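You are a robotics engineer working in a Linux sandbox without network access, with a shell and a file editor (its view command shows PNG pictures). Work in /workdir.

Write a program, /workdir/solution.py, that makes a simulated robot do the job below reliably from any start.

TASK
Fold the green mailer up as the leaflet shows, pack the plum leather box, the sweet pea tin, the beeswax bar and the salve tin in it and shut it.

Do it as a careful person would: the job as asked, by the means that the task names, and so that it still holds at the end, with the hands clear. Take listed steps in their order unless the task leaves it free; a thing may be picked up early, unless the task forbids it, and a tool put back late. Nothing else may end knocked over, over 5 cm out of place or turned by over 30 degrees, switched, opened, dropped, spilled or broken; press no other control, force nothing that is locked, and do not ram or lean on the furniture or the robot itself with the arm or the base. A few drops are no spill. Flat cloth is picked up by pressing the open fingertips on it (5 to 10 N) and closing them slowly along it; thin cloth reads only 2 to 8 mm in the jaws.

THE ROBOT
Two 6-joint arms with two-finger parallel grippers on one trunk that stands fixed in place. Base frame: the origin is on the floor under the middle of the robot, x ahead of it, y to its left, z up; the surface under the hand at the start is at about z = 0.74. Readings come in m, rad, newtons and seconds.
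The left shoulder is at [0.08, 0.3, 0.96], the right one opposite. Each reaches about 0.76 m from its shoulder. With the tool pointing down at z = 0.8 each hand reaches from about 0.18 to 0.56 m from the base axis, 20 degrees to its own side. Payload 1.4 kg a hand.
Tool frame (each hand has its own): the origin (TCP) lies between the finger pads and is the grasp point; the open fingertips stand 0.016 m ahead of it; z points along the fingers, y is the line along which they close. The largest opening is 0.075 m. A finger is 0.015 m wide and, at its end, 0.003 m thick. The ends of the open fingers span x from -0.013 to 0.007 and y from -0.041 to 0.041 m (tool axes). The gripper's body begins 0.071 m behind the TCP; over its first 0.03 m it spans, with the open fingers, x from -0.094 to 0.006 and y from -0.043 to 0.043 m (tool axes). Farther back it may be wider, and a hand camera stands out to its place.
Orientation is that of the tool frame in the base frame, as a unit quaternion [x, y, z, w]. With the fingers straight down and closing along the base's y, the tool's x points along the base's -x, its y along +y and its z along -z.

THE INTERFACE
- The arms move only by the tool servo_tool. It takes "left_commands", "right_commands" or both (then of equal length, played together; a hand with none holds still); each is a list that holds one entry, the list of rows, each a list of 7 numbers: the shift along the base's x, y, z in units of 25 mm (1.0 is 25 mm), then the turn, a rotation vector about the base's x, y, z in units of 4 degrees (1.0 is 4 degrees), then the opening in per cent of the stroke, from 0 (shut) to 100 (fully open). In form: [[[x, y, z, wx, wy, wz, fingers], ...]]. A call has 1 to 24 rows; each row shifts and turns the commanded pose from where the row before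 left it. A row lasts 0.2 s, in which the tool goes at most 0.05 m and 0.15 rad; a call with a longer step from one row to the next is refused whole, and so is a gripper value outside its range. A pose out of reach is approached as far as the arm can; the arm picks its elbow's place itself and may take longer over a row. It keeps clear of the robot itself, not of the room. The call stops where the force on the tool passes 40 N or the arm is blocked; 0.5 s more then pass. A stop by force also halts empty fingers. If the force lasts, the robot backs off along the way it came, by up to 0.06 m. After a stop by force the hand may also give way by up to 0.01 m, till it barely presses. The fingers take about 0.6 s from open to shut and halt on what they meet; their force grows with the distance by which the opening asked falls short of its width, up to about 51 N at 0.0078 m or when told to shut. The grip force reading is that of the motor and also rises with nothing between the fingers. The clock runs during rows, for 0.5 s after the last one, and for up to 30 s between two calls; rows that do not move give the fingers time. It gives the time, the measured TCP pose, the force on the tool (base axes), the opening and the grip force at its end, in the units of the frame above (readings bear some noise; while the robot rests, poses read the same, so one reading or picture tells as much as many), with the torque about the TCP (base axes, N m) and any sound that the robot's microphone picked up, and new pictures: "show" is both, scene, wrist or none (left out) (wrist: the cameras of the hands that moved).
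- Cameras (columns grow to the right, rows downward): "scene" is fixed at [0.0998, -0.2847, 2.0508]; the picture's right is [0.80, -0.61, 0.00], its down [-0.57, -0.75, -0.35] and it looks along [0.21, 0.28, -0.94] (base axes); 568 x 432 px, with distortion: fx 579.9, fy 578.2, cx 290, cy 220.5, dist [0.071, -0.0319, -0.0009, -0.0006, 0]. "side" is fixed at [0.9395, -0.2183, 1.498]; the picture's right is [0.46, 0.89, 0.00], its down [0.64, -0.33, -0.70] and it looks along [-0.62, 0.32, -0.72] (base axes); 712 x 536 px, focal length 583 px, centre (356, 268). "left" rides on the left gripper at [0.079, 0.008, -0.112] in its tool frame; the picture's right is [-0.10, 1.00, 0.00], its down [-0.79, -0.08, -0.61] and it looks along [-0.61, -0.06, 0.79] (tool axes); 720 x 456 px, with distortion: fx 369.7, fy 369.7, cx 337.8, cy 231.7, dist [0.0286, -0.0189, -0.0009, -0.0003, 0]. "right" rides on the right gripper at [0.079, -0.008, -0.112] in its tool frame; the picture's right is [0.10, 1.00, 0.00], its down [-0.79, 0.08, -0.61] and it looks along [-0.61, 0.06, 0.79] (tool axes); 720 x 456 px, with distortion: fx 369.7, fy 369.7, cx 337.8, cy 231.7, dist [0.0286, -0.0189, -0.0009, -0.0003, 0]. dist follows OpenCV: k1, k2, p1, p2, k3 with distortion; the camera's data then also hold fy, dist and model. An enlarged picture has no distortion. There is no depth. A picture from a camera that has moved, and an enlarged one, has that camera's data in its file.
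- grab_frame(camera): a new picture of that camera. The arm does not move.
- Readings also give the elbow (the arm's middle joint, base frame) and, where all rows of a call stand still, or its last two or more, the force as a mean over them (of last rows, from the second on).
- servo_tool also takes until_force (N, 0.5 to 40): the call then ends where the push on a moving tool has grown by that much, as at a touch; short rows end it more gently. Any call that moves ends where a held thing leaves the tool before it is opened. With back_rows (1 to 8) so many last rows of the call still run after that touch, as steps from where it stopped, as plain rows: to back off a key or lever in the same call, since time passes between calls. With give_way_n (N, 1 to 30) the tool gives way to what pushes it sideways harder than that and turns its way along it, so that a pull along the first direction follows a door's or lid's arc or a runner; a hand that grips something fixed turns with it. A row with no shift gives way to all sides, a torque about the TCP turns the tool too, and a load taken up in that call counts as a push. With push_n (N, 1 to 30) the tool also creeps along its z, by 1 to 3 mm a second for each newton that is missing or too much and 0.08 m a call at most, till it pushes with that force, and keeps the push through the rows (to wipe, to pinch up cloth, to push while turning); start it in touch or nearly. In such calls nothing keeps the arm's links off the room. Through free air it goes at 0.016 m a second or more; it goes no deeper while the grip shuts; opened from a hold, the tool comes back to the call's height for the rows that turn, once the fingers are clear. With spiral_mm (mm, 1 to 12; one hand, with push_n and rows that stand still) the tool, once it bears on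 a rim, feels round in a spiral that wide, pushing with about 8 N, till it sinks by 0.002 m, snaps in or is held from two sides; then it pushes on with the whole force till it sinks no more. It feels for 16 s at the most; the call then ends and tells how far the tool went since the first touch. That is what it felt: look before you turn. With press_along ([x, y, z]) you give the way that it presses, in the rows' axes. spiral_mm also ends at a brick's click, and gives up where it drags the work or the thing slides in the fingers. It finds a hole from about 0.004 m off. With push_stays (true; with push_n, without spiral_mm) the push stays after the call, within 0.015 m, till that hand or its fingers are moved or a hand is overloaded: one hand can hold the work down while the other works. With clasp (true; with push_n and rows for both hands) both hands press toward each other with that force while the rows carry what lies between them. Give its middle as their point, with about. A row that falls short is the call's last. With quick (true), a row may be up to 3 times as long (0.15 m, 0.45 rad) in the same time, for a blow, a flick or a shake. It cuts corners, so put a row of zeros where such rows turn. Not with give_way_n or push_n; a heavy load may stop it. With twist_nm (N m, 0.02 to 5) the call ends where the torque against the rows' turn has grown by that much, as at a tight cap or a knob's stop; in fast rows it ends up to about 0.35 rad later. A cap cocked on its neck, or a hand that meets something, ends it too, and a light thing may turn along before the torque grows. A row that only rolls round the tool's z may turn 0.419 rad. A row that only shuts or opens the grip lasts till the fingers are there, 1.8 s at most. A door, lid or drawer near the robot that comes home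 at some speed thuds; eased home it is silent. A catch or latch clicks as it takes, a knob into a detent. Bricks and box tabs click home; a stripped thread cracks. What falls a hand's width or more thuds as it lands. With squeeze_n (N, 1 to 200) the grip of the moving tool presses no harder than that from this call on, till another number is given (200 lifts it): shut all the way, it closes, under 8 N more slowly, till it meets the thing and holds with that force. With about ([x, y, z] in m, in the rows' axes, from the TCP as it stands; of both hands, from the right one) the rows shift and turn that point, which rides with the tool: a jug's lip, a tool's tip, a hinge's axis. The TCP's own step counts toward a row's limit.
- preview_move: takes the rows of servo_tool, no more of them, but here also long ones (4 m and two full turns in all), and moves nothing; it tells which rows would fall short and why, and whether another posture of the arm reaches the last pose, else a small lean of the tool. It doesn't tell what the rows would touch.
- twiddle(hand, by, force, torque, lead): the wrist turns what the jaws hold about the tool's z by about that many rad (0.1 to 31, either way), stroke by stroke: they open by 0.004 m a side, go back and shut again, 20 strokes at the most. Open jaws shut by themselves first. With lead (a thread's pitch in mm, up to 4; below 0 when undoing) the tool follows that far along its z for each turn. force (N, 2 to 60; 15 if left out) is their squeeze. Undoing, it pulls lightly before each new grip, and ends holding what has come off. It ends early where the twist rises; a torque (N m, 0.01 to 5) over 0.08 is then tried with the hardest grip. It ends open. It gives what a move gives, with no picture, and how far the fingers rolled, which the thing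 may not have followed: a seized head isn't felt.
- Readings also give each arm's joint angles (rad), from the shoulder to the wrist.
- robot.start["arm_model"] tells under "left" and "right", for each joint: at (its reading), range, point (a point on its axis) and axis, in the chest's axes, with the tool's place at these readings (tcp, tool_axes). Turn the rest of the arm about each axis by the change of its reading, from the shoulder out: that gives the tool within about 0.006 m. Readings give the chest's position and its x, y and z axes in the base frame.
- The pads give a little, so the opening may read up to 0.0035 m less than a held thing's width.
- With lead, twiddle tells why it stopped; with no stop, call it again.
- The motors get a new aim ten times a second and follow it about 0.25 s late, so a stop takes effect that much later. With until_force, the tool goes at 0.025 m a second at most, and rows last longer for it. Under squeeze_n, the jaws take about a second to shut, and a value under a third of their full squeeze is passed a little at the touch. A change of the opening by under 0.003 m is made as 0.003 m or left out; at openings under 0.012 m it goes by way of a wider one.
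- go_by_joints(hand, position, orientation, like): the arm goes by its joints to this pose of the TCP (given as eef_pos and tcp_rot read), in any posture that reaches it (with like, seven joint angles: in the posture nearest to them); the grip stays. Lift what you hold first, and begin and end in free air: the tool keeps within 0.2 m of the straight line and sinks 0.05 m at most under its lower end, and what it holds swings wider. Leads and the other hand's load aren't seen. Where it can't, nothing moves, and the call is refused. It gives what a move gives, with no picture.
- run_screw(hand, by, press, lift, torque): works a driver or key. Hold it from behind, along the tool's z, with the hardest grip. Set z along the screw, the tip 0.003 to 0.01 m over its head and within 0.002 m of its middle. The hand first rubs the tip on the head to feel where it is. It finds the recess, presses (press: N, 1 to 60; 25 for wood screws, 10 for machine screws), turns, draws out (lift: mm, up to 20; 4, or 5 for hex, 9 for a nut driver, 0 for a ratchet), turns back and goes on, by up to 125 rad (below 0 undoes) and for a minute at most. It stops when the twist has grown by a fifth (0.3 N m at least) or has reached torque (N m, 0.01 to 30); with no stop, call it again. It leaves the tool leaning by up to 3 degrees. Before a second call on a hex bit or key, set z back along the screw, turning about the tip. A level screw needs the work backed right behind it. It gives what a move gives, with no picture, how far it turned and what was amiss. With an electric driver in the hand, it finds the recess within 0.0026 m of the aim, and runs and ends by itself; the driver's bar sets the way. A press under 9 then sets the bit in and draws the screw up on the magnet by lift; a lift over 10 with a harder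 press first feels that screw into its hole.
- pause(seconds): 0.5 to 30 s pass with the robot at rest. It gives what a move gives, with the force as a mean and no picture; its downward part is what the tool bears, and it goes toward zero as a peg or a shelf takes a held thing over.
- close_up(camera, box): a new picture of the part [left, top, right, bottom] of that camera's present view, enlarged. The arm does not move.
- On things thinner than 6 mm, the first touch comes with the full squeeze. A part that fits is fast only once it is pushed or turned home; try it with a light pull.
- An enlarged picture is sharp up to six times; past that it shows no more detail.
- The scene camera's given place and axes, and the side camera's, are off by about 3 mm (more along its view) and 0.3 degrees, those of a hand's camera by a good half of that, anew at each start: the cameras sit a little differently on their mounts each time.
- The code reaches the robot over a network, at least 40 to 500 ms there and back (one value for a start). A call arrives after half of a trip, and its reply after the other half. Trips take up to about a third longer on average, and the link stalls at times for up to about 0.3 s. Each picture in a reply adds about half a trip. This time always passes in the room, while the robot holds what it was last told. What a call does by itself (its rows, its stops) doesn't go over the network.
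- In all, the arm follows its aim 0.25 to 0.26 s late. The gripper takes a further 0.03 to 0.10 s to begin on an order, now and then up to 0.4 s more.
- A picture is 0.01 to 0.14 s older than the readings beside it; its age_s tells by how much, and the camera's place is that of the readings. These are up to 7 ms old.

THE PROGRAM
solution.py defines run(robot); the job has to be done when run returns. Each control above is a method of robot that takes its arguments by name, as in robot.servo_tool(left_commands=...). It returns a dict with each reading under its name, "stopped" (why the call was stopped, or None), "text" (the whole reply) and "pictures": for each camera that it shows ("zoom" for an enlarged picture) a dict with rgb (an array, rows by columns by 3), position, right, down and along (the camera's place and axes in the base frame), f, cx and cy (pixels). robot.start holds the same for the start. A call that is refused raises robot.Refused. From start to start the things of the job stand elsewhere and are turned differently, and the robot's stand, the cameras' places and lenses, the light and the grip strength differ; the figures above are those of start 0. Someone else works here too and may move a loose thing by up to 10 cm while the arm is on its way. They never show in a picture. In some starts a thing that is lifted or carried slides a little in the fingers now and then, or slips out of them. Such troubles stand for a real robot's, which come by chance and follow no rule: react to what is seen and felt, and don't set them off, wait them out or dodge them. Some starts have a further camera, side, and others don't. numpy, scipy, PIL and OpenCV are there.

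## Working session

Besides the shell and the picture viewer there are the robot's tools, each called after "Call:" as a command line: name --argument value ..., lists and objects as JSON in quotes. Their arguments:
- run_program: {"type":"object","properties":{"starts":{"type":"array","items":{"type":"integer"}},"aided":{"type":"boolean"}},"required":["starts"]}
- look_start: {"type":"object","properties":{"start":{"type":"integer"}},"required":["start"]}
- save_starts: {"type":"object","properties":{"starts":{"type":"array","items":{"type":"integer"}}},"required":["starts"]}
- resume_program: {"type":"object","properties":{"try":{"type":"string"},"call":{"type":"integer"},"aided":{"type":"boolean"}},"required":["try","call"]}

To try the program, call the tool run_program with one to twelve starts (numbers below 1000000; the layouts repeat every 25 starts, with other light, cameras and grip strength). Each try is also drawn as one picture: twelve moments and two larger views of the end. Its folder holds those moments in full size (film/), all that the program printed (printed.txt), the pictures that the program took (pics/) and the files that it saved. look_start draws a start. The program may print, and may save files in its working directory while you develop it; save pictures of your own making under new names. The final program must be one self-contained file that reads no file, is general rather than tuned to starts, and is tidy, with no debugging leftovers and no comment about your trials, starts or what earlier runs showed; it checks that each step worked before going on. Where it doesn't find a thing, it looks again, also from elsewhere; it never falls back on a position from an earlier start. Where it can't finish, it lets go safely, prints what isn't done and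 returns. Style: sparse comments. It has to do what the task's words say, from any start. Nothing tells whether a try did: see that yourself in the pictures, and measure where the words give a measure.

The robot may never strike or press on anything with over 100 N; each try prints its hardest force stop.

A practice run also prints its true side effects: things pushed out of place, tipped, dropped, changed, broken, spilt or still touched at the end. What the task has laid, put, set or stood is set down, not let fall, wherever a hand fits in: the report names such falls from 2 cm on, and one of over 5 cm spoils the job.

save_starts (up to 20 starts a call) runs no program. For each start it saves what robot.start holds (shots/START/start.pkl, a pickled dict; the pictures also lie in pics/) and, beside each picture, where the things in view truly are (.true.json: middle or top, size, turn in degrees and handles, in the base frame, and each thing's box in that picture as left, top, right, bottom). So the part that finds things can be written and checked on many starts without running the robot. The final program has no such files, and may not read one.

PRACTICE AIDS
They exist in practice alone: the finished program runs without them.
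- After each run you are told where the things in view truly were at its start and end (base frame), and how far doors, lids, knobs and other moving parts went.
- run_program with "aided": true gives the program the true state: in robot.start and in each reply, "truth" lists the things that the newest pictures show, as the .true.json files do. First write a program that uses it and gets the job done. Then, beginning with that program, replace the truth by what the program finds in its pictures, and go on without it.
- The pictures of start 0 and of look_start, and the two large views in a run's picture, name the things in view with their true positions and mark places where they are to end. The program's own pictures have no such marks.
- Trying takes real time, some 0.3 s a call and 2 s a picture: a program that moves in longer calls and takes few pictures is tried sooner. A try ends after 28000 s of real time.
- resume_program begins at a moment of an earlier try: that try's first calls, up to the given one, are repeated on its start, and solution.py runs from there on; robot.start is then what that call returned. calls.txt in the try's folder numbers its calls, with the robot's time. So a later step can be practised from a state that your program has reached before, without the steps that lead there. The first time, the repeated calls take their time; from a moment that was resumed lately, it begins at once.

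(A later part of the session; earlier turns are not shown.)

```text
truly, at the end (base frame, m): green mailer middle [0.385, -0.025, 0.742], turned -90.0 degrees; plum leather box middle [0.402, -0.475, 0.749], turned 125.0 degrees; green mailer inside top [0.389, -0.025, 0.743], turned -90.0 degrees; sweet pea tin middle [0.54, 0.191, 0.748], turned 30.0 degrees; beeswax bar middle [0.601, 0.127, 0.748], turned 121.0 degrees; salve tin middle [0.609, -0.376, 0.749], turned 17.0 degrees; green mailer right inner wall middle [0.387, -0.241, 0.742], turned to -0.0 degrees (shut 90.0, open 0.0); green mailer right wall top middle [0.387, -0.205, 0.742], turned to 0.0 degrees (shut 90.0, open 0.0); green mailer left inner wall middle [0.384, 0.192, 0.742], turned to -0.1 degrees (shut 90.0, open 0.0); green mailer right front ear middle [0.287, -0.16, 0.742], turned to 0.6 degrees (shut 90.0, open 0.0); green mailer right outer wall middle [0.386, -0.167, 0.742], turned to -0.0 degrees (shut 90.0, open 0.0); green mailer left wall top middle [0.384, 0.155, 0.742], turned to -0.4 degrees (shut 90.0, open 0.0); green mailer left front ear middle [0.285, 0.109, 0.742], turned to 0.6 degrees (shut 90.0, open 0.0); green mailer left outer wall middle [0.384, 0.118, 0.742], turned to 0.3 degrees (shut 90.0, open 0.0); green mailer right back ear middle [0.482, -0.157, 0.76], turned to 19.1 degrees (shut 90.0, open 0.0); green mailer left back ear middle [0.482, 0.111, 0.75], turned to -0.8 degrees (shut 90.0, open 0.0)
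truly, parts that move: green mailer right front ear turns from 90 (shut) to 0 (open) degrees: -0 at the start, -0 to 1.3 on the way, 0.6 at the end; green mailer left front ear turns from 90 (shut) to 0 (open) degrees: -0 at the start, -0 to 1.3 on the way, 0.6 at the end; green mailer right outer wall turns from 90 (shut) to 0 (open) degrees: 0 at the start, 0 to 0.3 on the way, -0 at the end; green mailer right wall top turns from 90 (shut) to 0 (open) degrees: 0 at the start, 0 to 0.2 on the way, 0 at the end; green mailer front wall turns from 90 (shut) to 0 (open) degrees: 0 at the start, 0 to 1.3 on the way, 1.1 at the end; green mailer right inner wall turns from 90 (shut) to 0 (open) degrees: 0 at the start, -0.1 to 0.1 on the way, -0 at the end; green mailer left outer wall turns from 90 (shut) to 0 (open) degrees: 0 at the start, 0 to 0.7 on the way, 0.3 at the end; green mailer left wall top turns from 90 (shut) to 0 (open) degrees: 0 at the start, -0.5 to 1.1 on the way, -0.4 at the end

start 13: the program ran to its end; ended at 301 s after 116 calls; force stops 0; side effects: none; picture: runs/042_start13/film.png
truly, at the start (base frame, m): green mailer middle [0.386, -0.133, 0.741], turned -71.0 degrees; plum leather box middle [0.335, -0.445, 0.749], turned 85.0 degrees; green mailer inside top [0.39, -0.132, 0.743], turned -71.0 degrees; sweet pea tin middle [0.613, 0.162, 0.748], turned 88.0 degrees; beeswax bar middle [0.403, 0.175, 0.748], turned -133.0 degrees; salve tin middle [0.268, -0.351, 0.749], turned 166.0 degrees; green mailer right front ear middle [0.337, -0.293, 0.741], turned to -0.0 degrees (shut 90.0, open 0.0); green mailer left wall top middle [0.327, 0.037, 0.741], turned to 0.0 degrees (shut 90.0, open 0.0); green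 mailer left inner wall middle [0.315, 0.071, 0.741], turned to 0.0 degrees (shut 90.0, open 0.0); green mailer left front ear middle [0.248, -0.039, 0.741], turned to -0.0 degrees (shut 90.0, open 0.0); green mailer left outer wall middle [0.34, 0.001, 0.741], turned to 0.0 degrees (shut 90.0, open 0.0); green mailer right outer wall middle [0.433, -0.268, 0.741], turned to 0.0 degrees (shut 90.0, open 0.0); green mailer right wall top middle [0.446, -0.303, 0.741], turned to 0.0 degrees (shut 90.0, open 0.0); green mailer right inner wall middle [0.458, -0.338, 0.741], turned to 0.0 degrees (shut 90.0, open 0.0); green mailer front wall middle [0.292, -0.166, 0.741], turned to 0.0 degrees (shut 90.0, open 0.0); green mailer left back ear middle [0.436, 0.027, 0.741], turned to 0.0 degrees (shut 90.0, open 0.0)
truly, at the end (base frame, m): green mailer middle [0.382, -0.051, 0.742], turned -89.0 degrees; plum leather box middle [0.335, -0.445, 0.749], turned 85.0 degrees; green mailer inside top [0.386, -0.051, 0.743], turned -89.0 degrees; sweet pea tin middle [0.613, 0.162, 0.748], turned 88.0 degrees; beeswax bar middle [0.47, -0.44, 0.748], turned 120.0 degrees; salve tin middle [0.268, -0.351, 0.749], turned 166.0 degrees; green mailer right inner wall middle [0.385, -0.267, 0.742], turned to -0.1 degrees (shut 90.0, open 0.0); green mailer right wall top middle [0.384, -0.23, 0.742], turned to 0.1 degrees (shut 90.0, open 0.0); green mailer right front ear middle [0.285, -0.187, 0.742], turned to 1.0 degrees (shut 90.0, open 0.0); green mailer right outer wall middle [0.384, -0.193, 0.741], turned to -0.0 degrees (shut 90.0, open 0.0); green mailer left inner wall middle [0.38, 0.166, 0.743], turned to 1.1 degrees (shut 90.0, open 0.0); green mailer left wall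 top middle [0.38, 0.129, 0.742], turned to 1.0 degrees (shut 90.0, open 0.0); green mailer right back ear middle [0.479, -0.183, 0.761], turned to 19.8 degrees (shut 90.0, open 0.0); green mailer left front ear middle [0.281, 0.083, 0.742], turned to 1.3 degrees (shut 90.0, open 0.0); green mailer left outer wall middle [0.38, 0.092, 0.742], turned to -0.0 degrees (shut 90.0, open 0.0); green mailer front wall middle [0.282, -0.052, 0.742], turned to 0.0 degrees (shut 90.0, open 0.0)
truly, parts that move: green mailer right front ear turns from 90 (shut) to 0 (open) degrees: -0 at the start, -0 to 1.2 on the way, 1 at the end; green mailer left wall top turns from 90 (shut) to 0 (open) degrees: 0 at the start, -0.8 to 1 on the way, 1 at the end; green mailer left inner wall turns from 90 (shut) to 0 (open) degrees: 0 at the start, -0.7 to 1.1 on the way, 1.1 at the end; green mailer left front ear turns from 90 (shut) to 0 (open) degrees: -0 at the start, -0 to 1.3 on the way, 1.3 at the end; green mailer left outer wall turns from 90 (shut) to 0 (open) degrees: 0 at the start, 0 to 0.8 on the way, -0 at the end; green mailer right outer wall turns from 90 (shut) to 0 (open) degrees: 0 at the start, 0 to 0.3 on the way, -0 at the end; green mailer right wall top turns from 90 (shut) to 0 (open) degrees: 0 at the start, 0 to 0.1 on the way, 0.1 at the end; green mailer right inner wall turns from 90 (shut) to 0 (open) degrees: 0 at the start, -0.1 to 0 on the way, -0.1 at the end

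start 16: the program ran to its end; ended at 261 s after 128 calls; force stops 0; side effects: none; picture: runs/042_start16/film.png
truly, at the start (base frame, m): green mailer middle [0.422, 0.034, 0.741], turned -95.0 degrees; plum leather box middle [0.501, -0.251, 0.749], turned 174.0 degrees; green mailer inside top [0.426, 0.033, 0.743], turned -95.0 degrees; sweet pea tin middle [0.384, 0.361, 0.748], turned 96.0 degrees; beeswax bar middle [0.592, 0.256, 0.748], turned 4.0 degrees; salve tin middle [0.313, -0.167, 0.749], turned -135.0 degrees; green mailer right front ear middle [0.312, -0.092, 0.741], turned to -0.0 degrees (shut 90.0, open 0.0); green mailer right outer wall middle [0.41, -0.108, 0.741], turned to 0.0 degrees (shut 90.0, open 0.0); green mailer right wall top middle [0.407, -0.146, 0.741], turned to 0.0 degrees (shut 90.0, open 0.0); green mailer right inner wall middle [0.404, -0.182, 0.741], turned to 0.0 degrees (shut 90.0, open 0.0); green mailer front wall middle [0.322, 0.042, 0.741], turned to 0.0 degrees (shut 90.0, open 0.0); green mailer left front ear middle [0.335, 0.176, 0.741], turned to -0.0 degrees (shut 90.0, open 0.0); green mailer left outer wall middle [0.434, 0.176, 0.741], turned to 0.0 degrees (shut 90.0, open 0.0); green mailer right back ear middle [0.51, -0.109, 0.741], turned to 0.0 degrees (shut 90.0, open 0.0); green mailer left wall top middle [0.437, 0.213, 0.741], turned to 0.0 degrees (shut 90.0, open 0.0); green mailer left inner wall middle [0.44, 0.25, 0.741], turned to 0.0 degrees (shut 90.0, open 0.0)
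truly, at the end (base frame, m): green mailer middle [0.38, -0.005, 0.742], turned -86.0 degrees; plum leather box middle [0.47, -0.32, 0.749], turned -180.0 degrees; green mailer inside top [0.384, -0.005, 0.743], turned -86.0 degrees; sweet pea tin middle [0.384, 0.361, 0.748], turned 96.0 degrees; beeswax bar middle [0.592, 0.256, 0.748], turned 4.0 degrees; salve tin middle [0.313, -0.318, 0.749], turned -150.0 degrees; green mailer left inner wall middle [0.364, 0.211, 0.742], turned to 0.0 degrees (shut 90.0, open 0.0); green mailer right inner wall middle [0.397, -0.221, 0.742], turned to -0.1 degrees (shut 90.0, open 0.0); green mailer left wall top middle [0.367, 0.174, 0.742], turned to -0.0 degrees (shut 90.0, open 0.0); green mailer right wall top middle [0.394, -0.185, 0.742], turned to 0.1 degrees (shut 90.0, open 0.0); green mailer right front ear middle [0.292, -0.147, 0.742], turned to 1.0 degrees (shut 90.0, open 0.0); green mailer right outer wall middle [0.391, -0.147, 0.742], turned to -0.0 degrees (shut 90.0, open 0.0); green mailer left outer wall middle [0.37, 0.137, 0.742], turned to 0.0 degrees (shut 90.0, open 0.0); green mailer left front ear middle [0.271, 0.122, 0.742], turned to 0.0 degrees (shut 90.0, open 0.0); green mailer left back ear middle [0.465, 0.136, 0.759], turned to 13.3 degrees (shut 90.0, open 0.0); green mailer right back ear middle [0.487, -0.132, 0.753], turned to 1.3 degrees (shut 90.0, open 0.0)
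truly, parts that move: green mailer right front ear turns from 90 (shut) to 0 (open) degrees: -0 at the start, -0 to 1.2 on the way, 1 at the end; green mailer right outer wall turns from 90 (shut) to 0 (open) degrees: 0 at the start, 0 to 0 on the way, -0 at the end; green mailer right wall top turns from 90 (shut) to 0 (open) degrees: 0 at the start, 0 to 0.2 on the way, 0.1 at the end; green mailer right inner wall turns from 90 (shut) to 0 (open) degrees: 0 at the start, -0.1 to 0 on the way, -0.1 at the end; green mailer front wall turns from 90 (shut) to 0 (open) degrees: 0 at the start, 0 to 0.6 on the way, 0.6 at the end; green mailer left front ear turns from 90 (shut) to 0 (open) degrees: -0 at the start, -0 to 0.4 on the way, 0 at the end; green mailer left outer wall turns from 90 (shut) to 0 (open) degrees: 0 at the start, 0 to 0.4 on the way, 0 at the end; green mailer right back ear turns from 90 (shut) to 0 (open) degrees: 0 at the start, 0 to 1.4 on the way, 1.3 at the end

start 17: the program ran to its end; ended at 254 s after 106 calls; force stops 0; side effects: none; picture: runs/042_start17/film.png
truly, at the start (base frame, m): green mailer middle [0.42, 0.08, 0.741], turned -64.0 degrees; plum leather box middle [0.465, -0.302, 0.749], turned -110.0 degrees; green mailer inside top [0.424, 0.081, 0.743], turned -64.0 degrees; sweet pea tin middle [0.675, 0.404, 0.748], turned -44.0 degrees; beeswax bar middle [0.471, 0.453, 0.748], turned 63.0 degrees; salve tin middle [0.699, -0.109, 0.749], turned 145.0 degrees; leaflet middle [0.471, -0.6, 0.873], turned 90.0 degrees; green mailer left inner wall middle [0.326, 0.274, 0.741], turned to 0.0 degrees (shut 90.0, open 0.0); green mailer left wall top middle [0.342, 0.241, 0.741], turned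 to 0.0 degrees (shut 90.0, open 0.0); green mailer right front ear middle [0.39, -0.085, 0.741], turned to -0.0 degrees (shut 90.0, open 0.0); follower disc middle [0.65, -0.41, 0.753], turned 90.0 degrees; pusher block middle [0.65, -0.31, 0.76], turned 90.0 degrees; green mailer left back ear middle [0.45, 0.244, 0.741], turned to 0.0 degrees (shut 90.0, open 0.0); green mailer left outer wall middle [0.358, 0.208, 0.741], turned to 0.0 degrees (shut 90.0, open 0.0); green mailer right inner wall middle [0.515, -0.115, 0.741], turned to 0.0 degrees (shut 90.0, open 0.0); green mailer left lid wing middle [0.547, 0.277, 0.741], turned to 0.0 degrees (shut 90.0, open 0.0)
truly, at the end (base frame, m): green mailer middle [0.391, 0.012, 0.757], turned -90.0 degrees; plum leather box middle [0.465, -0.302, 0.749], turned -110.0 degrees; green mailer inside top [0.396, 0.012, 0.757], turned -90.0 degrees; sweet pea tin middle [0.675, 0.404, 0.748], turned -44.0 degrees; beeswax bar middle [0.471, 0.453, 0.748], turned 63.0 degrees; salve tin middle [0.699, -0.109, 0.749], turned 145.0 degrees; green mailer left inner wall middle [0.392, 0.228, 0.757], turned to -0.1 degrees (shut 90.0, open 0.0); green mailer right inner wall middle [0.391, -0.205, 0.758], turned to 1.1 degrees (shut 90.0, open 0.0); green mailer left front ear middle [0.295, 0.147, 0.779], turned to 0.5 degrees (shut 90.0, open 0.0); green mailer left wall top middle [0.392, 0.192, 0.757], turned to 0.1 degrees (shut 90.0, open 0.0); green mailer right wall top middle [0.391, -0.168, 0.757], turned to 1.1 degrees (shut 90.0, open 0.0); green mailer right front ear middle [0.294, -0.123, 0.779], turned to 0.1 degrees (shut 90.0, open 0.0); green mailer left outer wall middle [0.392, 0.154, 0.757], turned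 to -0.0 degrees (shut 90.0, open 0.0); green mailer right outer wall middle [0.391, -0.131, 0.757], turned to 0.1 degrees (shut 90.0, open 0.0); green mailer left back ear middle [0.489, 0.145, 0.751], turned to 16.6 degrees (shut 90.0, open 0.0); green mailer right back ear middle [0.488, -0.124, 0.742], turned to -0.3 degrees (shut 90.0, open 0.0)
truly, parts that move: green mailer left inner wall turns from 90 (shut) to 0 (open) degrees: 0 at the start, -0.1 to 0.4 on the way, -0.1 at the end; green mailer left wall top turns from 90 (shut) to 0 (open) degrees: 0 at the start, 0 to 0.5 on the way, 0.1 at the end; green mailer right front ear turns from 90 (shut) to 0 (open) degrees: -0 at the start, -0 to 1 on the way, 0.1 at the end; green mailer left back ear turns from 90 (shut) to 0 (open) degrees: 0 at the start, 0 to 43.8 on the way, 16.6 at the end; green mailer left outer wall turns from 90 (shut) to 0 (open) degrees: 0 at the start, -0.2 to 0.3 on the way, -0 at the end; green mailer right inner wall turns from 90 (shut) to 0 (open) degrees: 0 at the start, -0.2 to 1.1 on the way, 1.1 at the end; green mailer left lid wing turns from 90 (shut) to 0 (open) degrees: 0 at the start, 0 to 0 on the way, 0 at the end; green mailer right wall top turns from 90 (shut) to 0 (open) degrees: 0 at the start, -0.5 to 1.1 on the way, 1.1 at the end

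start 20: the program ran to its end; ended at 538 s after 323 calls; force stops 0; side effects: gift box left side is still touched; picture: runs/042_start20/film.png
truly, at the start (base frame, m): green mailer middle [0.453, 0.027, 0.741], turned -63.0 degrees; plum leather box middle [0.472, -0.316, 0.749], turned 73.0 degrees; green mailer inside top [0.457, 0.029, 0.743], turned -63.0 degrees; sweet pea tin middle [0.46, 0.293, 0.748], turned 156.0 degrees; beeswax bar middle [0.312, 0.328, 0.748], turned -78.0 degrees; salve tin middle [0.633, -0.238, 0.749], turned 56.0 degrees; green mailer left front ear middle [0.304, 0.103, 0.741], turned to -0.0 degrees (shut 90.0, open 0.0); green mailer left outer wall middle [0.389, 0.155, 0.741], turned to 0.0 degrees (shut 90.0, open 0.0); green mailer left wall top middle [0.372, 0.188, 0.741], turned to 0.0 degrees (shut 90.0, open 0.0); green mailer left inner wall middle [0.355, 0.221, 0.741], turned to 0.0 degrees (shut 90.0, open 0.0); green mailer front wall middle [0.364, -0.018, 0.741], turned to 0.0 degrees (shut 90.0, open 0.0); green mailer right front ear middle [0.426, -0.138, 0.741], turned to -0.0 degrees (shut 90.0, open 0.0); green mailer left back ear middle [0.48, 0.193, 0.741], turned to 0.0 degrees (shut 90.0, open 0.0); green mailer right outer wall middle [0.518, -0.1, 0.741], turned to 0.0 degrees (shut 90.0, open 0.0); green mailer right wall top middle [0.535, -0.133, 0.741], turned to 0.0 degrees (shut 90.0, open 0.0); green mailer back wall middle [0.543, 0.073, 0.741], turned to -0.0 degrees (shut 90.0, open 0.0)
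truly, at the end (base frame, m): green mailer middle [0.379, -0.027, 0.741], turned -87.0 degrees; plum leather box middle [0.472, -0.316, 0.749], turned 73.0 degrees; green mailer inside top [0.383, -0.027, 0.743], turned -87.0 degrees; sweet pea tin middle [0.46, 0.293, 0.748], turned 156.0 degrees; beeswax bar middle [0.312, 0.328, 0.748], turned -78.0 degrees; salve tin middle [0.633, -0.238, 0.749], turned 56.0 degrees; green mailer left outer wall middle [0.374, 0.081, 0.776], turned to 89.7 degrees (shut 90.0, open 0.0); green mailer left inner wall middle [0.374, 0.074, 0.777], turned to 98.7 degrees (shut 90.0, open 0.0); green mailer left wall top middle [0.374, 0.078, 0.81], turned to 80.6 degrees (shut 90.0, open 0.0); green mailer left back ear middle [0.411, 0.08, 0.775], turned to 89.6 degrees (shut 90.0, open 0.0); green mailer left front ear middle [0.337, 0.076, 0.774], turned to 89.6 degrees (shut 90.0, open 0.0); green mailer right lid wing middle [0.453, -0.146, 0.876], turned to 1.4 degrees (shut 90.0, open 0.0); green mailer lid middle [0.448, -0.024, 0.874], turned to 0.6 degrees (shut 90.0, open 0.0); green mailer right front ear middle [0.347, -0.14, 0.774], turned to 78.5 degrees (shut 90.0, open 0.0); green mailer right back ear middle [0.424, -0.142, 0.775], turned to 67.2 degrees (shut 90.0, open 0.0); green mailer left lid wing middle [0.441, 0.099, 0.876], turned to 1.1 degrees (shut 90.0, open 0.0)
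truly, parts that move: green mailer left front ear turns from 90 (shut) to 0 (open) degrees: -0 at the start, -0 to 163.4 on the way, 89.6 at the end; green mailer left outer wall turns from 90 (shut) to 0 (open) degrees: 0 at the start, -4.5 to 90.4 on the way, 89.7 at the end; green mailer left wall top turns from 90 (shut) to 0 (open) degrees: 0 at the start, -0.5 to 97.1 on the way, 80.6 at the end; green mailer left inner wall turns from 90 (shut) to 0 (open) degrees: 0 at the start, -2.3 to 109.1 on the way, 98.7 at the end; green mailer front wall turns from 90 (shut) to 0 (open) degrees: 0 at the start, 0 to 88.2 on the way, 88.2 at the end; green mailer right front ear turns from 90 (shut) to 0 (open) degrees: -0 at the start, -0 to 168.2 on the way, 78.5 at the end; green mailer left back ear turns from 90 (shut) to 0 (open) degrees: 0 at the start, -9.9 to 170.7 on the way, 89.6 at the end; green mailer right outer wall turns from 90 (shut) to 0 (open) degrees: 0 at the start, 0 to 17 on the way, 5.1 at the end
Could not fold the left side at this try: the arms would come too near each other
Could not fold the left side at this try: there is no clear way for the hands
Could not fold the left side at this try: there is no clear way for the hands
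Could not fold the left side at this try: the mailer has moved
Could not fold the left side at this try: the arms would come too near each other

start 22: the program ran to its end; ended at 280 s after 111 calls; force stops 0; side effects: none; picture: runs/042_start22/film.png
truly, at the start (base frame, m): green mailer middle [0.38, -0.007, 0.741], turned -89.0 degrees; plum leather box middle [0.399, -0.413, 0.749], turned -32.0 degrees; green mailer inside top [0.384, -0.007, 0.743], turned -89.0 degrees; sweet pea tin middle [0.583, 0.227, 0.748], turned -30.0 degrees; beeswax bar middle [0.361, 0.309, 0.748], turned 30.0 degrees; salve tin middle [0.517, -0.389, 0.749], turned -178.0 degrees; green mailer left front ear middle [0.278, 0.126, 0.741], turned to -0.0 degrees (shut 90.0, open 0.0); green mailer right inner wall middle [0.385, -0.224, 0.741], turned to 0.0 degrees (shut 90.0, open 0.0); green mailer right wall top middle [0.384, -0.187, 0.741], turned to 0.0 degrees (shut 90.0, open 0.0); green mailer left outer wall middle [0.377, 0.135, 0.741], turned to 0.0 degrees (shut 90.0, open 0.0); green mailer right outer wall middle [0.383, -0.15, 0.741], turned to 0.0 degrees (shut 90.0, open 0.0); green mailer right front ear middle [0.284, -0.144, 0.741], turned to -0.0 degrees (shut 90.0, open 0.0); green mailer left wall top middle [0.376, 0.173, 0.741], turned to 0.0 degrees (shut 90.0, open 0.0); green mailer left inner wall middle [0.375, 0.21, 0.741], turned to 0.0 degrees (shut 90.0, open 0.0); green mailer front wall middle [0.28, -0.009, 0.741], turned to 0.0 degrees (shut 90.0, open 0.0); green mailer right back ear middle [0.482, -0.14, 0.741], turned to 0.0 degrees (shut 90.0, open 0.0)
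truly, at the end (base frame, m): green mailer middle [0.383, -0.008, 0.742], turned -89.0 degrees; plum leather box middle [0.399, -0.413, 0.749], turned -32.0 degrees; green mailer inside top [0.387, -0.008, 0.743], turned -89.0 degrees; sweet pea tin middle [0.583, 0.227, 0.748], turned -30.0 degrees; beeswax bar middle [0.361, 0.309, 0.748], turned 30.0 degrees; salve tin middle [0.517, -0.389, 0.749], turned -178.0 degrees; green mailer right inner wall middle [0.388, -0.225, 0.742], turned to -0.0 degrees (shut 90.0, open 0.0); green mailer left inner wall middle [0.377, 0.208, 0.743], turned to 1.1 degrees (shut 90.0, open 0.0); green mailer right wall top middle [0.387, -0.188, 0.742], turned to 0.0 degrees (shut 90.0, open 0.0); green mailer left wall top middle [0.378, 0.171, 0.742], turned to 1.0 degrees (shut 90.0, open 0.0); green mailer right front ear middle [0.287, -0.146, 0.742], turned to 1.0 degrees (shut 90.0, open 0.0); green mailer right outer wall middle [0.387, -0.151, 0.741], turned to -0.0 degrees (shut 90.0, open 0.0); green mailer left front ear middle [0.28, 0.124, 0.742], turned to 0.0 degrees (shut 90.0, open 0.0); green mailer left outer wall middle [0.379, 0.134, 0.742], turned to -0.0 degrees (shut 90.0, open 0.0); green mailer right back ear middle [0.481, -0.139, 0.76], turned to 18.5 degrees (shut 90.0, open 0.0); green mailer left back ear middle [0.478, 0.129, 0.75], turned to -1.1 degrees (shut 90.0, open 0.0)
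truly, parts that move: green mailer left front ear turns from 90 (shut) to 0 (open) degrees: -0 at the start, -0.1 to 0.5 on the way, 0 at the end; green mailer right inner wall turns from 90 (shut) to 0 (open) degrees: 0 at the start, 0 to 0.1 on the way, -0 at the end; green mailer right wall top turns from 90 (shut) to 0 (open) degrees: 0 at the start, 0 to 0.3 on the way, 0 at the end; green mailer left outer wall turns from 90 (shut) to 0 (open) degrees: 0 at the start, 0 to 0.8 on the way, -0 at the end; green mailer right outer wall turns from 90 (shut) to 0 (open) degrees: 0 at the start, 0 to 0 on the way, -0 at the end; green mailer right front ear turns from 90 (shut) to 0 (open) degrees: -0 at the start, -0 to 1.3 on the way, 1 at the end; green mailer left wall top turns from 90 (shut) to 0 (open) degrees: 0 at the start, -0.8 to 1 on the way, 1 at the end; green mailer left inner wall turns from 90 (shut) to 0 (open) degrees: 0 at the start, -0.7 to 1.1 on the way, 1.1 at the end

start 23: the program ran to its end; ended at 622 s after 363 calls; force stops 0; side effects: press gauge tipped; press gauge was pushed out of place; picture: runs/042_start23/film.png
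truly, at the start (base frame, m): green mailer middle [0.35, 0.087, 0.741], turned -113.0 degrees; plum leather box middle [0.422, -0.288, 0.749], turned -22.0 degrees; green mailer inside top [0.354, 0.086, 0.743], turned -113.0 degrees; sweet pea tin middle [0.537, 0.405, 0.748], turned 7.0 degrees; beeswax bar middle [0.303, 0.323, 0.748], turned -151.0 degrees; salve tin middle [0.27, -0.224, 0.749], turned -103.0 degrees; green mailer right wall top middle [0.281, -0.079, 0.741], turned to 0.0 degrees (shut 90.0, open 0.0); green mailer right inner wall middle [0.267, -0.113, 0.741], turned to 0.0 degrees (shut 90.0, open 0.0); green mailer right outer wall middle [0.295, -0.044, 0.741], turned to 0.0 degrees (shut 90.0, open 0.0); green mailer right back ear middle [0.39, -0.076, 0.741], turned to 0.0 degrees (shut 90.0, open 0.0); green mailer right front ear middle [0.207, 0.001, 0.741], turned to -0.0 degrees (shut 90.0, open 0.0); green mailer right lid wing middle [0.488, -0.103, 0.741], turned to 0.0 degrees (shut 90.0, open 0.0); green mailer front wall middle [0.258, 0.126, 0.741], turned to 0.0 degrees (shut 90.0, open 0.0); green mailer left front ear middle [0.311, 0.25, 0.741], turned to -0.0 degrees (shut 90.0, open 0.0); green mailer back wall middle [0.443, 0.048, 0.741], turned to 0.0 degrees (shut 90.0, open 0.0); green mailer left outer wall middle [0.406, 0.219, 0.741], turned to 0.0 degrees (shut 90.0, open 0.0)
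truly, at the end (base frame, m): green mailer middle [0.41, 0.003, 0.741], turned -89.0 degrees; plum leather box middle [0.414, -0.063, 0.752], turned 1.0 degrees; green mailer inside top [0.414, 0.003, 0.743], turned -89.0 degrees; sweet pea tin middle [0.385, 0.012, 0.751], turned -90.0 degrees; beeswax bar middle [0.411, 0.074, 0.751], turned -179.0 degrees; salve tin middle [0.237, -0.301, 0.749], turned -106.0 degrees; green mailer left lid wing middle [0.475, 0.127, 0.876], turned to -0.2 degrees (shut 90.0, open 0.0); green mailer left wall top middle [0.408, 0.108, 0.81], turned to 90.2 degrees (shut 90.0, open 0.0); green mailer left front ear middle [0.371, 0.107, 0.775], turned to 89.6 degrees (shut 90.0, open 0.0); green mailer right wall top middle [0.412, -0.102, 0.81], turned to 89.3 degrees (shut 90.0, open 0.0); green mailer right lid wing middle [0.48, -0.118, 0.876], turned to -0.9 degrees (shut 90.0, open 0.0); green mailer right front ear middle [0.375, -0.103, 0.775], turned to 89.6 degrees (shut 90.0, open 0.0); green mailer left outer wall middle [0.408, 0.111, 0.776], turned to 89.6 degrees (shut 90.0, open 0.0); green mailer left inner wall middle [0.408, 0.104, 0.776], turned to 89.2 degrees (shut 90.0, open 0.0); green mailer right outer wall middle [0.412, -0.106, 0.776], turned to 89.6 degrees (shut 90.0, open 0.0); green mailer right inner wall middle [0.412, -0.098, 0.776], turned to 90.0 degrees (shut 90.0, open 0.0)
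truly, parts that move: green mailer right wall top turns from 90 (shut) to 0 (open) degrees: 0 at the start, 0 to 98 on the way, 89.3 at the end; green mailer right inner wall turns from 90 (shut) to 0 (open) degrees: 0 at the start, -0.2 to 107.5 on the way, 90 at the end; green mailer right outer wall turns from 90 (shut) to 0 (open) degrees: 0 at the start, 0 to 90.4 on the way, 89.6 at the end; green mailer right back ear turns from 90 (shut) to 0 (open) degrees: 0 at the start, -10.6 to 165.6 on the way, 89.6 at the end; green mailer right front ear turns from 90 (shut) to 0 (open) degrees: -0 at the start, -0 to 167.2 on the way, 89.6 at the end; green mailer right lid wing turns from 90 (shut) to 0 (open) degrees: 0 at the start, -1 to 1.4 on the way, -0.9 at the end; green mailer front wall turns from 90 (shut) to 0 (open) degrees: 0 at the start, 0 to 89.3 on the way, 89.3 at the end; green mailer left front ear turns from 90 (shut) to 0 (open) degrees: -0 at the start, -0 to 166.5 on the way, 89.6 at the end
Could not pack item 4 of 4 at this try: the salve tin has moved
Could not pack item 4 of 4 at this try: the arms would come too near each other
Could not pack item 4 of 4 at this try: the arms would come too near each other
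Could not pack item 4 of 4 at this try: the arms would come too near each other
Could not pack item 4 of 4 at this try: the arms would come too near each other
```

```bash
cd /workdir; grep -h END runs/042_*/log.txt; for s in 22; do grep -E "STEP|LOOK|MID|TROUBLE|hoist|seek" runs/042_start$s/log.txt | cut -c1-190 | head -48; done
```

```text
END 07:43:18 cpu 60
END 07:44:25 cpu 60
END 07:47:11 cpu 63
END 07:43:51 cpu 58
END 07:45:26 cpu 75
END 08:16:24 cpu 193
END 07:47:16 cpu 77
END 08:20:10 cpu 128
END 08:33:28 cpu 307
END 07:40:14 cpu 50
END 07:44:13 cpu 78
END 07:41:55 cpu 59
STEP 1 find the mailer 1 place [0. 0. 0.] None None
   LOOK [337, 313] 3 6s dM [-3.3, -2.8] -0.3  
   LOOK [429, 404] 6 13s dM [-3.5, -1.8] -0.3  
   LOOK [513, 410] 9 18s dM [-3.3, -1.1] -0.3  
   seek plum leather box [(0.72, [2, 3, 0, 0])]
   seek beeswax bar [(0.82, [2, 2, 0, -1])]
   seek salve tin [(0.79, [2, 3, 0, -2])]
   seek sweet pea tin [(0.72, [2, 0, 0, -1])]
STEP 2 start the back wall 1 place [ 0.383 -0.006  1.31 ] None None
   hoist right back 65 0 (-1, 0)
   LOOK [119, 112] 13 36s dM [-3.3, -1.1] -0.5  
   MID 19 46s dM [-3.3, -1.1] -0.5  Rbe:45(0)
   LOOK [835, 791] 24 49s dM [-3.0, -1.7] -0.3  Rbe:20
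   hoist right back 65 0 (-1, 0)
   LOOK [153, 122] 27 60s dM [-3.1, -1.6] -0.4  Rbe:20
   MID 36 78s dM [-1.1, -3.7] -0.4  Rbe:19(20) back:31(0) front:1
   LOOK [1004, 883] 43 83s dM [-3.3, -1.6] 0.5  Rbe:18 back:21 front:1
STEP 3 fold the back wall 1 place [ 0.386 -0.007  1.547] None None
   LOOK [133, 124] 47 105s dM [-3.8, -1.7] 0.6  Rbe:18 back:21? front:1?
   MID 51 116s dM [-3.8, -1.7] 0.6  Lbe:-1 Linner:-1 Louter:1 Ltop:-1 Rbe:18 Rfe:1 back:16(21) front:1?
   LOOK [952, 817] 56 121s dM [-3.4, -1.6] 0.5  Lbe:-1 Linner:-1 Louter:1 Ltop:-1 Lwing:1 Rbe:18 Rfe:1 back:16? front:1? tuck:-0?(35)
STEP 4 fold the back wall 2 place [ 0.386 -0.007  1.522] right None
   LOOK [137, 75] 58 141s dM [-4.0, -2.3] 0.5  Lbe:-1 Linner:-1? Louter:1 Ltop:-1 Lwing:1 Rbe:18 Rfe:1 back:16? front:1? tuck:-0?(35)
   MID 62 152s dM [-4.0, -2.3] -0.5  Lbe:-1 Lwing:1 Rbe:18 back:16 front:1? tuck:-0?(35)
   LOOK [960, 846] 67 157s dM [-3.5, -1.6] -0.5  Lbe:-1 Lwing:1 Rbe:18 back:16? front:1? lid:-1? tuck:-0?(41)
STEP 5 fold the back wall 3 place [ 0.386 -0.007  1.51 ] right None
   LOOK [131, 69] 69 177s dM [-3.8, -2.2] -0.5  Lbe:-1 Lwing:1 Rbe:18 back:16? front:1? lid:-1 tuck:-0?(41)
   LOOK [894, 805] 73 177s dM [-3.3, -1.6] -0.5  Lbe:-1 Lwing:1 Rbe:18 back:16? front:1? lid:-1
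   MID 77 192s dM [-3.3, -1.6] -0.5  Lbe:-1 Linner:1 Ltop:1 Lwing:1 Rbe:18 back:17 front:1? lid:-1
   LOOK [966, 834] 82 198s dM [-3.5, -1.7] -0.5  Lbe:-1 Linner:1? Ltop:1 Lwing:1 Rbe:18 back:17? front:1? lid:-1 tuck:-0?(35)
STEP 6 fold the back wall 4 place [ 0.386 -0.007  1.489] right None
   LOOK [123, 60] 84 212s dM [-3.3, -1.8] -0.6  Lbe:-1 Linner:1 Ltop:1 Lwing:1 Rbe:18 back:17? front:1? lid:-1 tuck:-0?(34)
   LOOK [989, 891] 88 212s dM [-3.4, -1.5] -0.5  Lbe:-1 Linner:1 Ltop:1 Lwing:1 Rbe:18 back:17? front:1? lid:-1
   MID 92 229s dM [-3.4, -1.5] -0.5  Lbe:-1 Louter:1 Lwing:1 Rbe:18 Rfe:1 back:17 front:1? lid:-1
   LOOK [973, 850] 97 234s dM [-3.4, -1.7] -0.5  Lbe:-1 Louter:1 Lwing:1 Rbe:18 Rfe:1 back:17? front:1? lid:-1
STEP 7 fold the back wall 5 place [ 0.386 -0.007  1.481] right None
   LOOK [121, 109] 99 247s dM [-3.4, -1.8] -0.4  Lbe:-1 Louter:1? Lwing:1 Rbe:18 Rfe:1 back:17? front:1? lid:-1
   MID 103 259s dM [-3.4, -0.8] -0.4  Lbe:-1 Linner:1 Ltop:1 Lwing:1 Rbe:18 Rfe:1 back:16 front:1? lid:-1
   LOOK [978, 827] 108 265s dM [-3.4, -0.8] -0.5  Lbe:-1 Linner:1? Ltop:1 Lwing:1 Rbe:18 Rfe:1 back:16? front:1? lid:-1 tuck:-0?(41)
   MID 111 279s dM [-3.4, -0.8] -0.5  Lbe:-1 Linner:1 Ltop:1 Lwing:1 Rbe:18 Rfe:1 back:16? front:1? lid:-1 tuck:-0?(41)
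```

```bash
cd /workdir; ls; wc -l src/*.py; ls runs | tail -20
```

```text
__pycache__
blank.py
cal1.pkl
cal1.py
cal2.py
cal3.pkl
cal3.py
cal4.py
cal5.py
cal6.py
cal7.py
dev.py
dry.py
dry_a.txt
dry_b.txt
exp.py
feas.py
feas.txt
feas_a.txt
feas_b.txt
feas_c.txt
feas_d.txt
flow.py
geo.py
grip.py
ident.py
kin.py
last.sh
lg.sh
log.txt
ls_truth.py
mk.sh
mont.py
old
pics
pk.pkl
pk.py
pk2.py
pk_a.txt
pk_b.txt
plate.py
runs
shots
solution.py
src
start0
sub.py
t1.py
t1b.py
t2.py
t3.py
t4.py
t5.py
t6.py
t7.py
t8.py
t9.py
util.py
vis.py
   147 src/a_core.py
    90 src/b_model.py
   249 src/c_space.py
   349 src/d_view.py
    97 src/e_items.py
   193 src/e_motion.py
    82 src/f_sight.py
   580 src/g_work.py
   160 src/h_lid.py
   165 src/i_pack.py
   376 src/k_job.py
   121 src/x_base.py
  2609 total
034_start22
035_start22
036_start22
037_start22
038_start22
039_start22
040_start22
041_start22
042_start0
042_start1
042_start13
042_start16
042_start17
042_start20
042_start22
042_start23
042_start3
042_start5
042_start7
042_start8
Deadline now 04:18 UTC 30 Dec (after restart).
Run 038: second side: walls stay 87 under first lock, top reaches 98. Pinch at z=38/30 N too weak to slide tabs -> pinch LOW (lean 40, tip z 20), no re-orientation (drags box 10 mm).
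Lid plan: pack; hold by pressing side-wall top (bridge pose, tips y>=101); tuck pre-crease by pinch to ~112 (NOT more: its spring holds the lid); wings push to 160 at s=40,d=38; jaws straddle lid/tuck corner (tau 110 at lid 62), then press.
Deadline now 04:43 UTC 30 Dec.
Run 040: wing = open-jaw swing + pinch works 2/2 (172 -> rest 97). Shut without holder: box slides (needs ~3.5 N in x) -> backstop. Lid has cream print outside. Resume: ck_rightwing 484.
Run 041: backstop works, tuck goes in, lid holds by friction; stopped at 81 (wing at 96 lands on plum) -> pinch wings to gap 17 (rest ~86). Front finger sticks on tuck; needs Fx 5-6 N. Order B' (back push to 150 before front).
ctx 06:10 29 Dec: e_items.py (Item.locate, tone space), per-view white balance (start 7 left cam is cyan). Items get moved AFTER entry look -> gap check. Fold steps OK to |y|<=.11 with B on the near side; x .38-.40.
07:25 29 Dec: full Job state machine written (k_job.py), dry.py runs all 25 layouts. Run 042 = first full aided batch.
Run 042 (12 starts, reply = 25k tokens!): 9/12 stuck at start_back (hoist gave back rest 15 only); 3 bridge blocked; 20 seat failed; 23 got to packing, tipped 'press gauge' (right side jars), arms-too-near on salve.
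```

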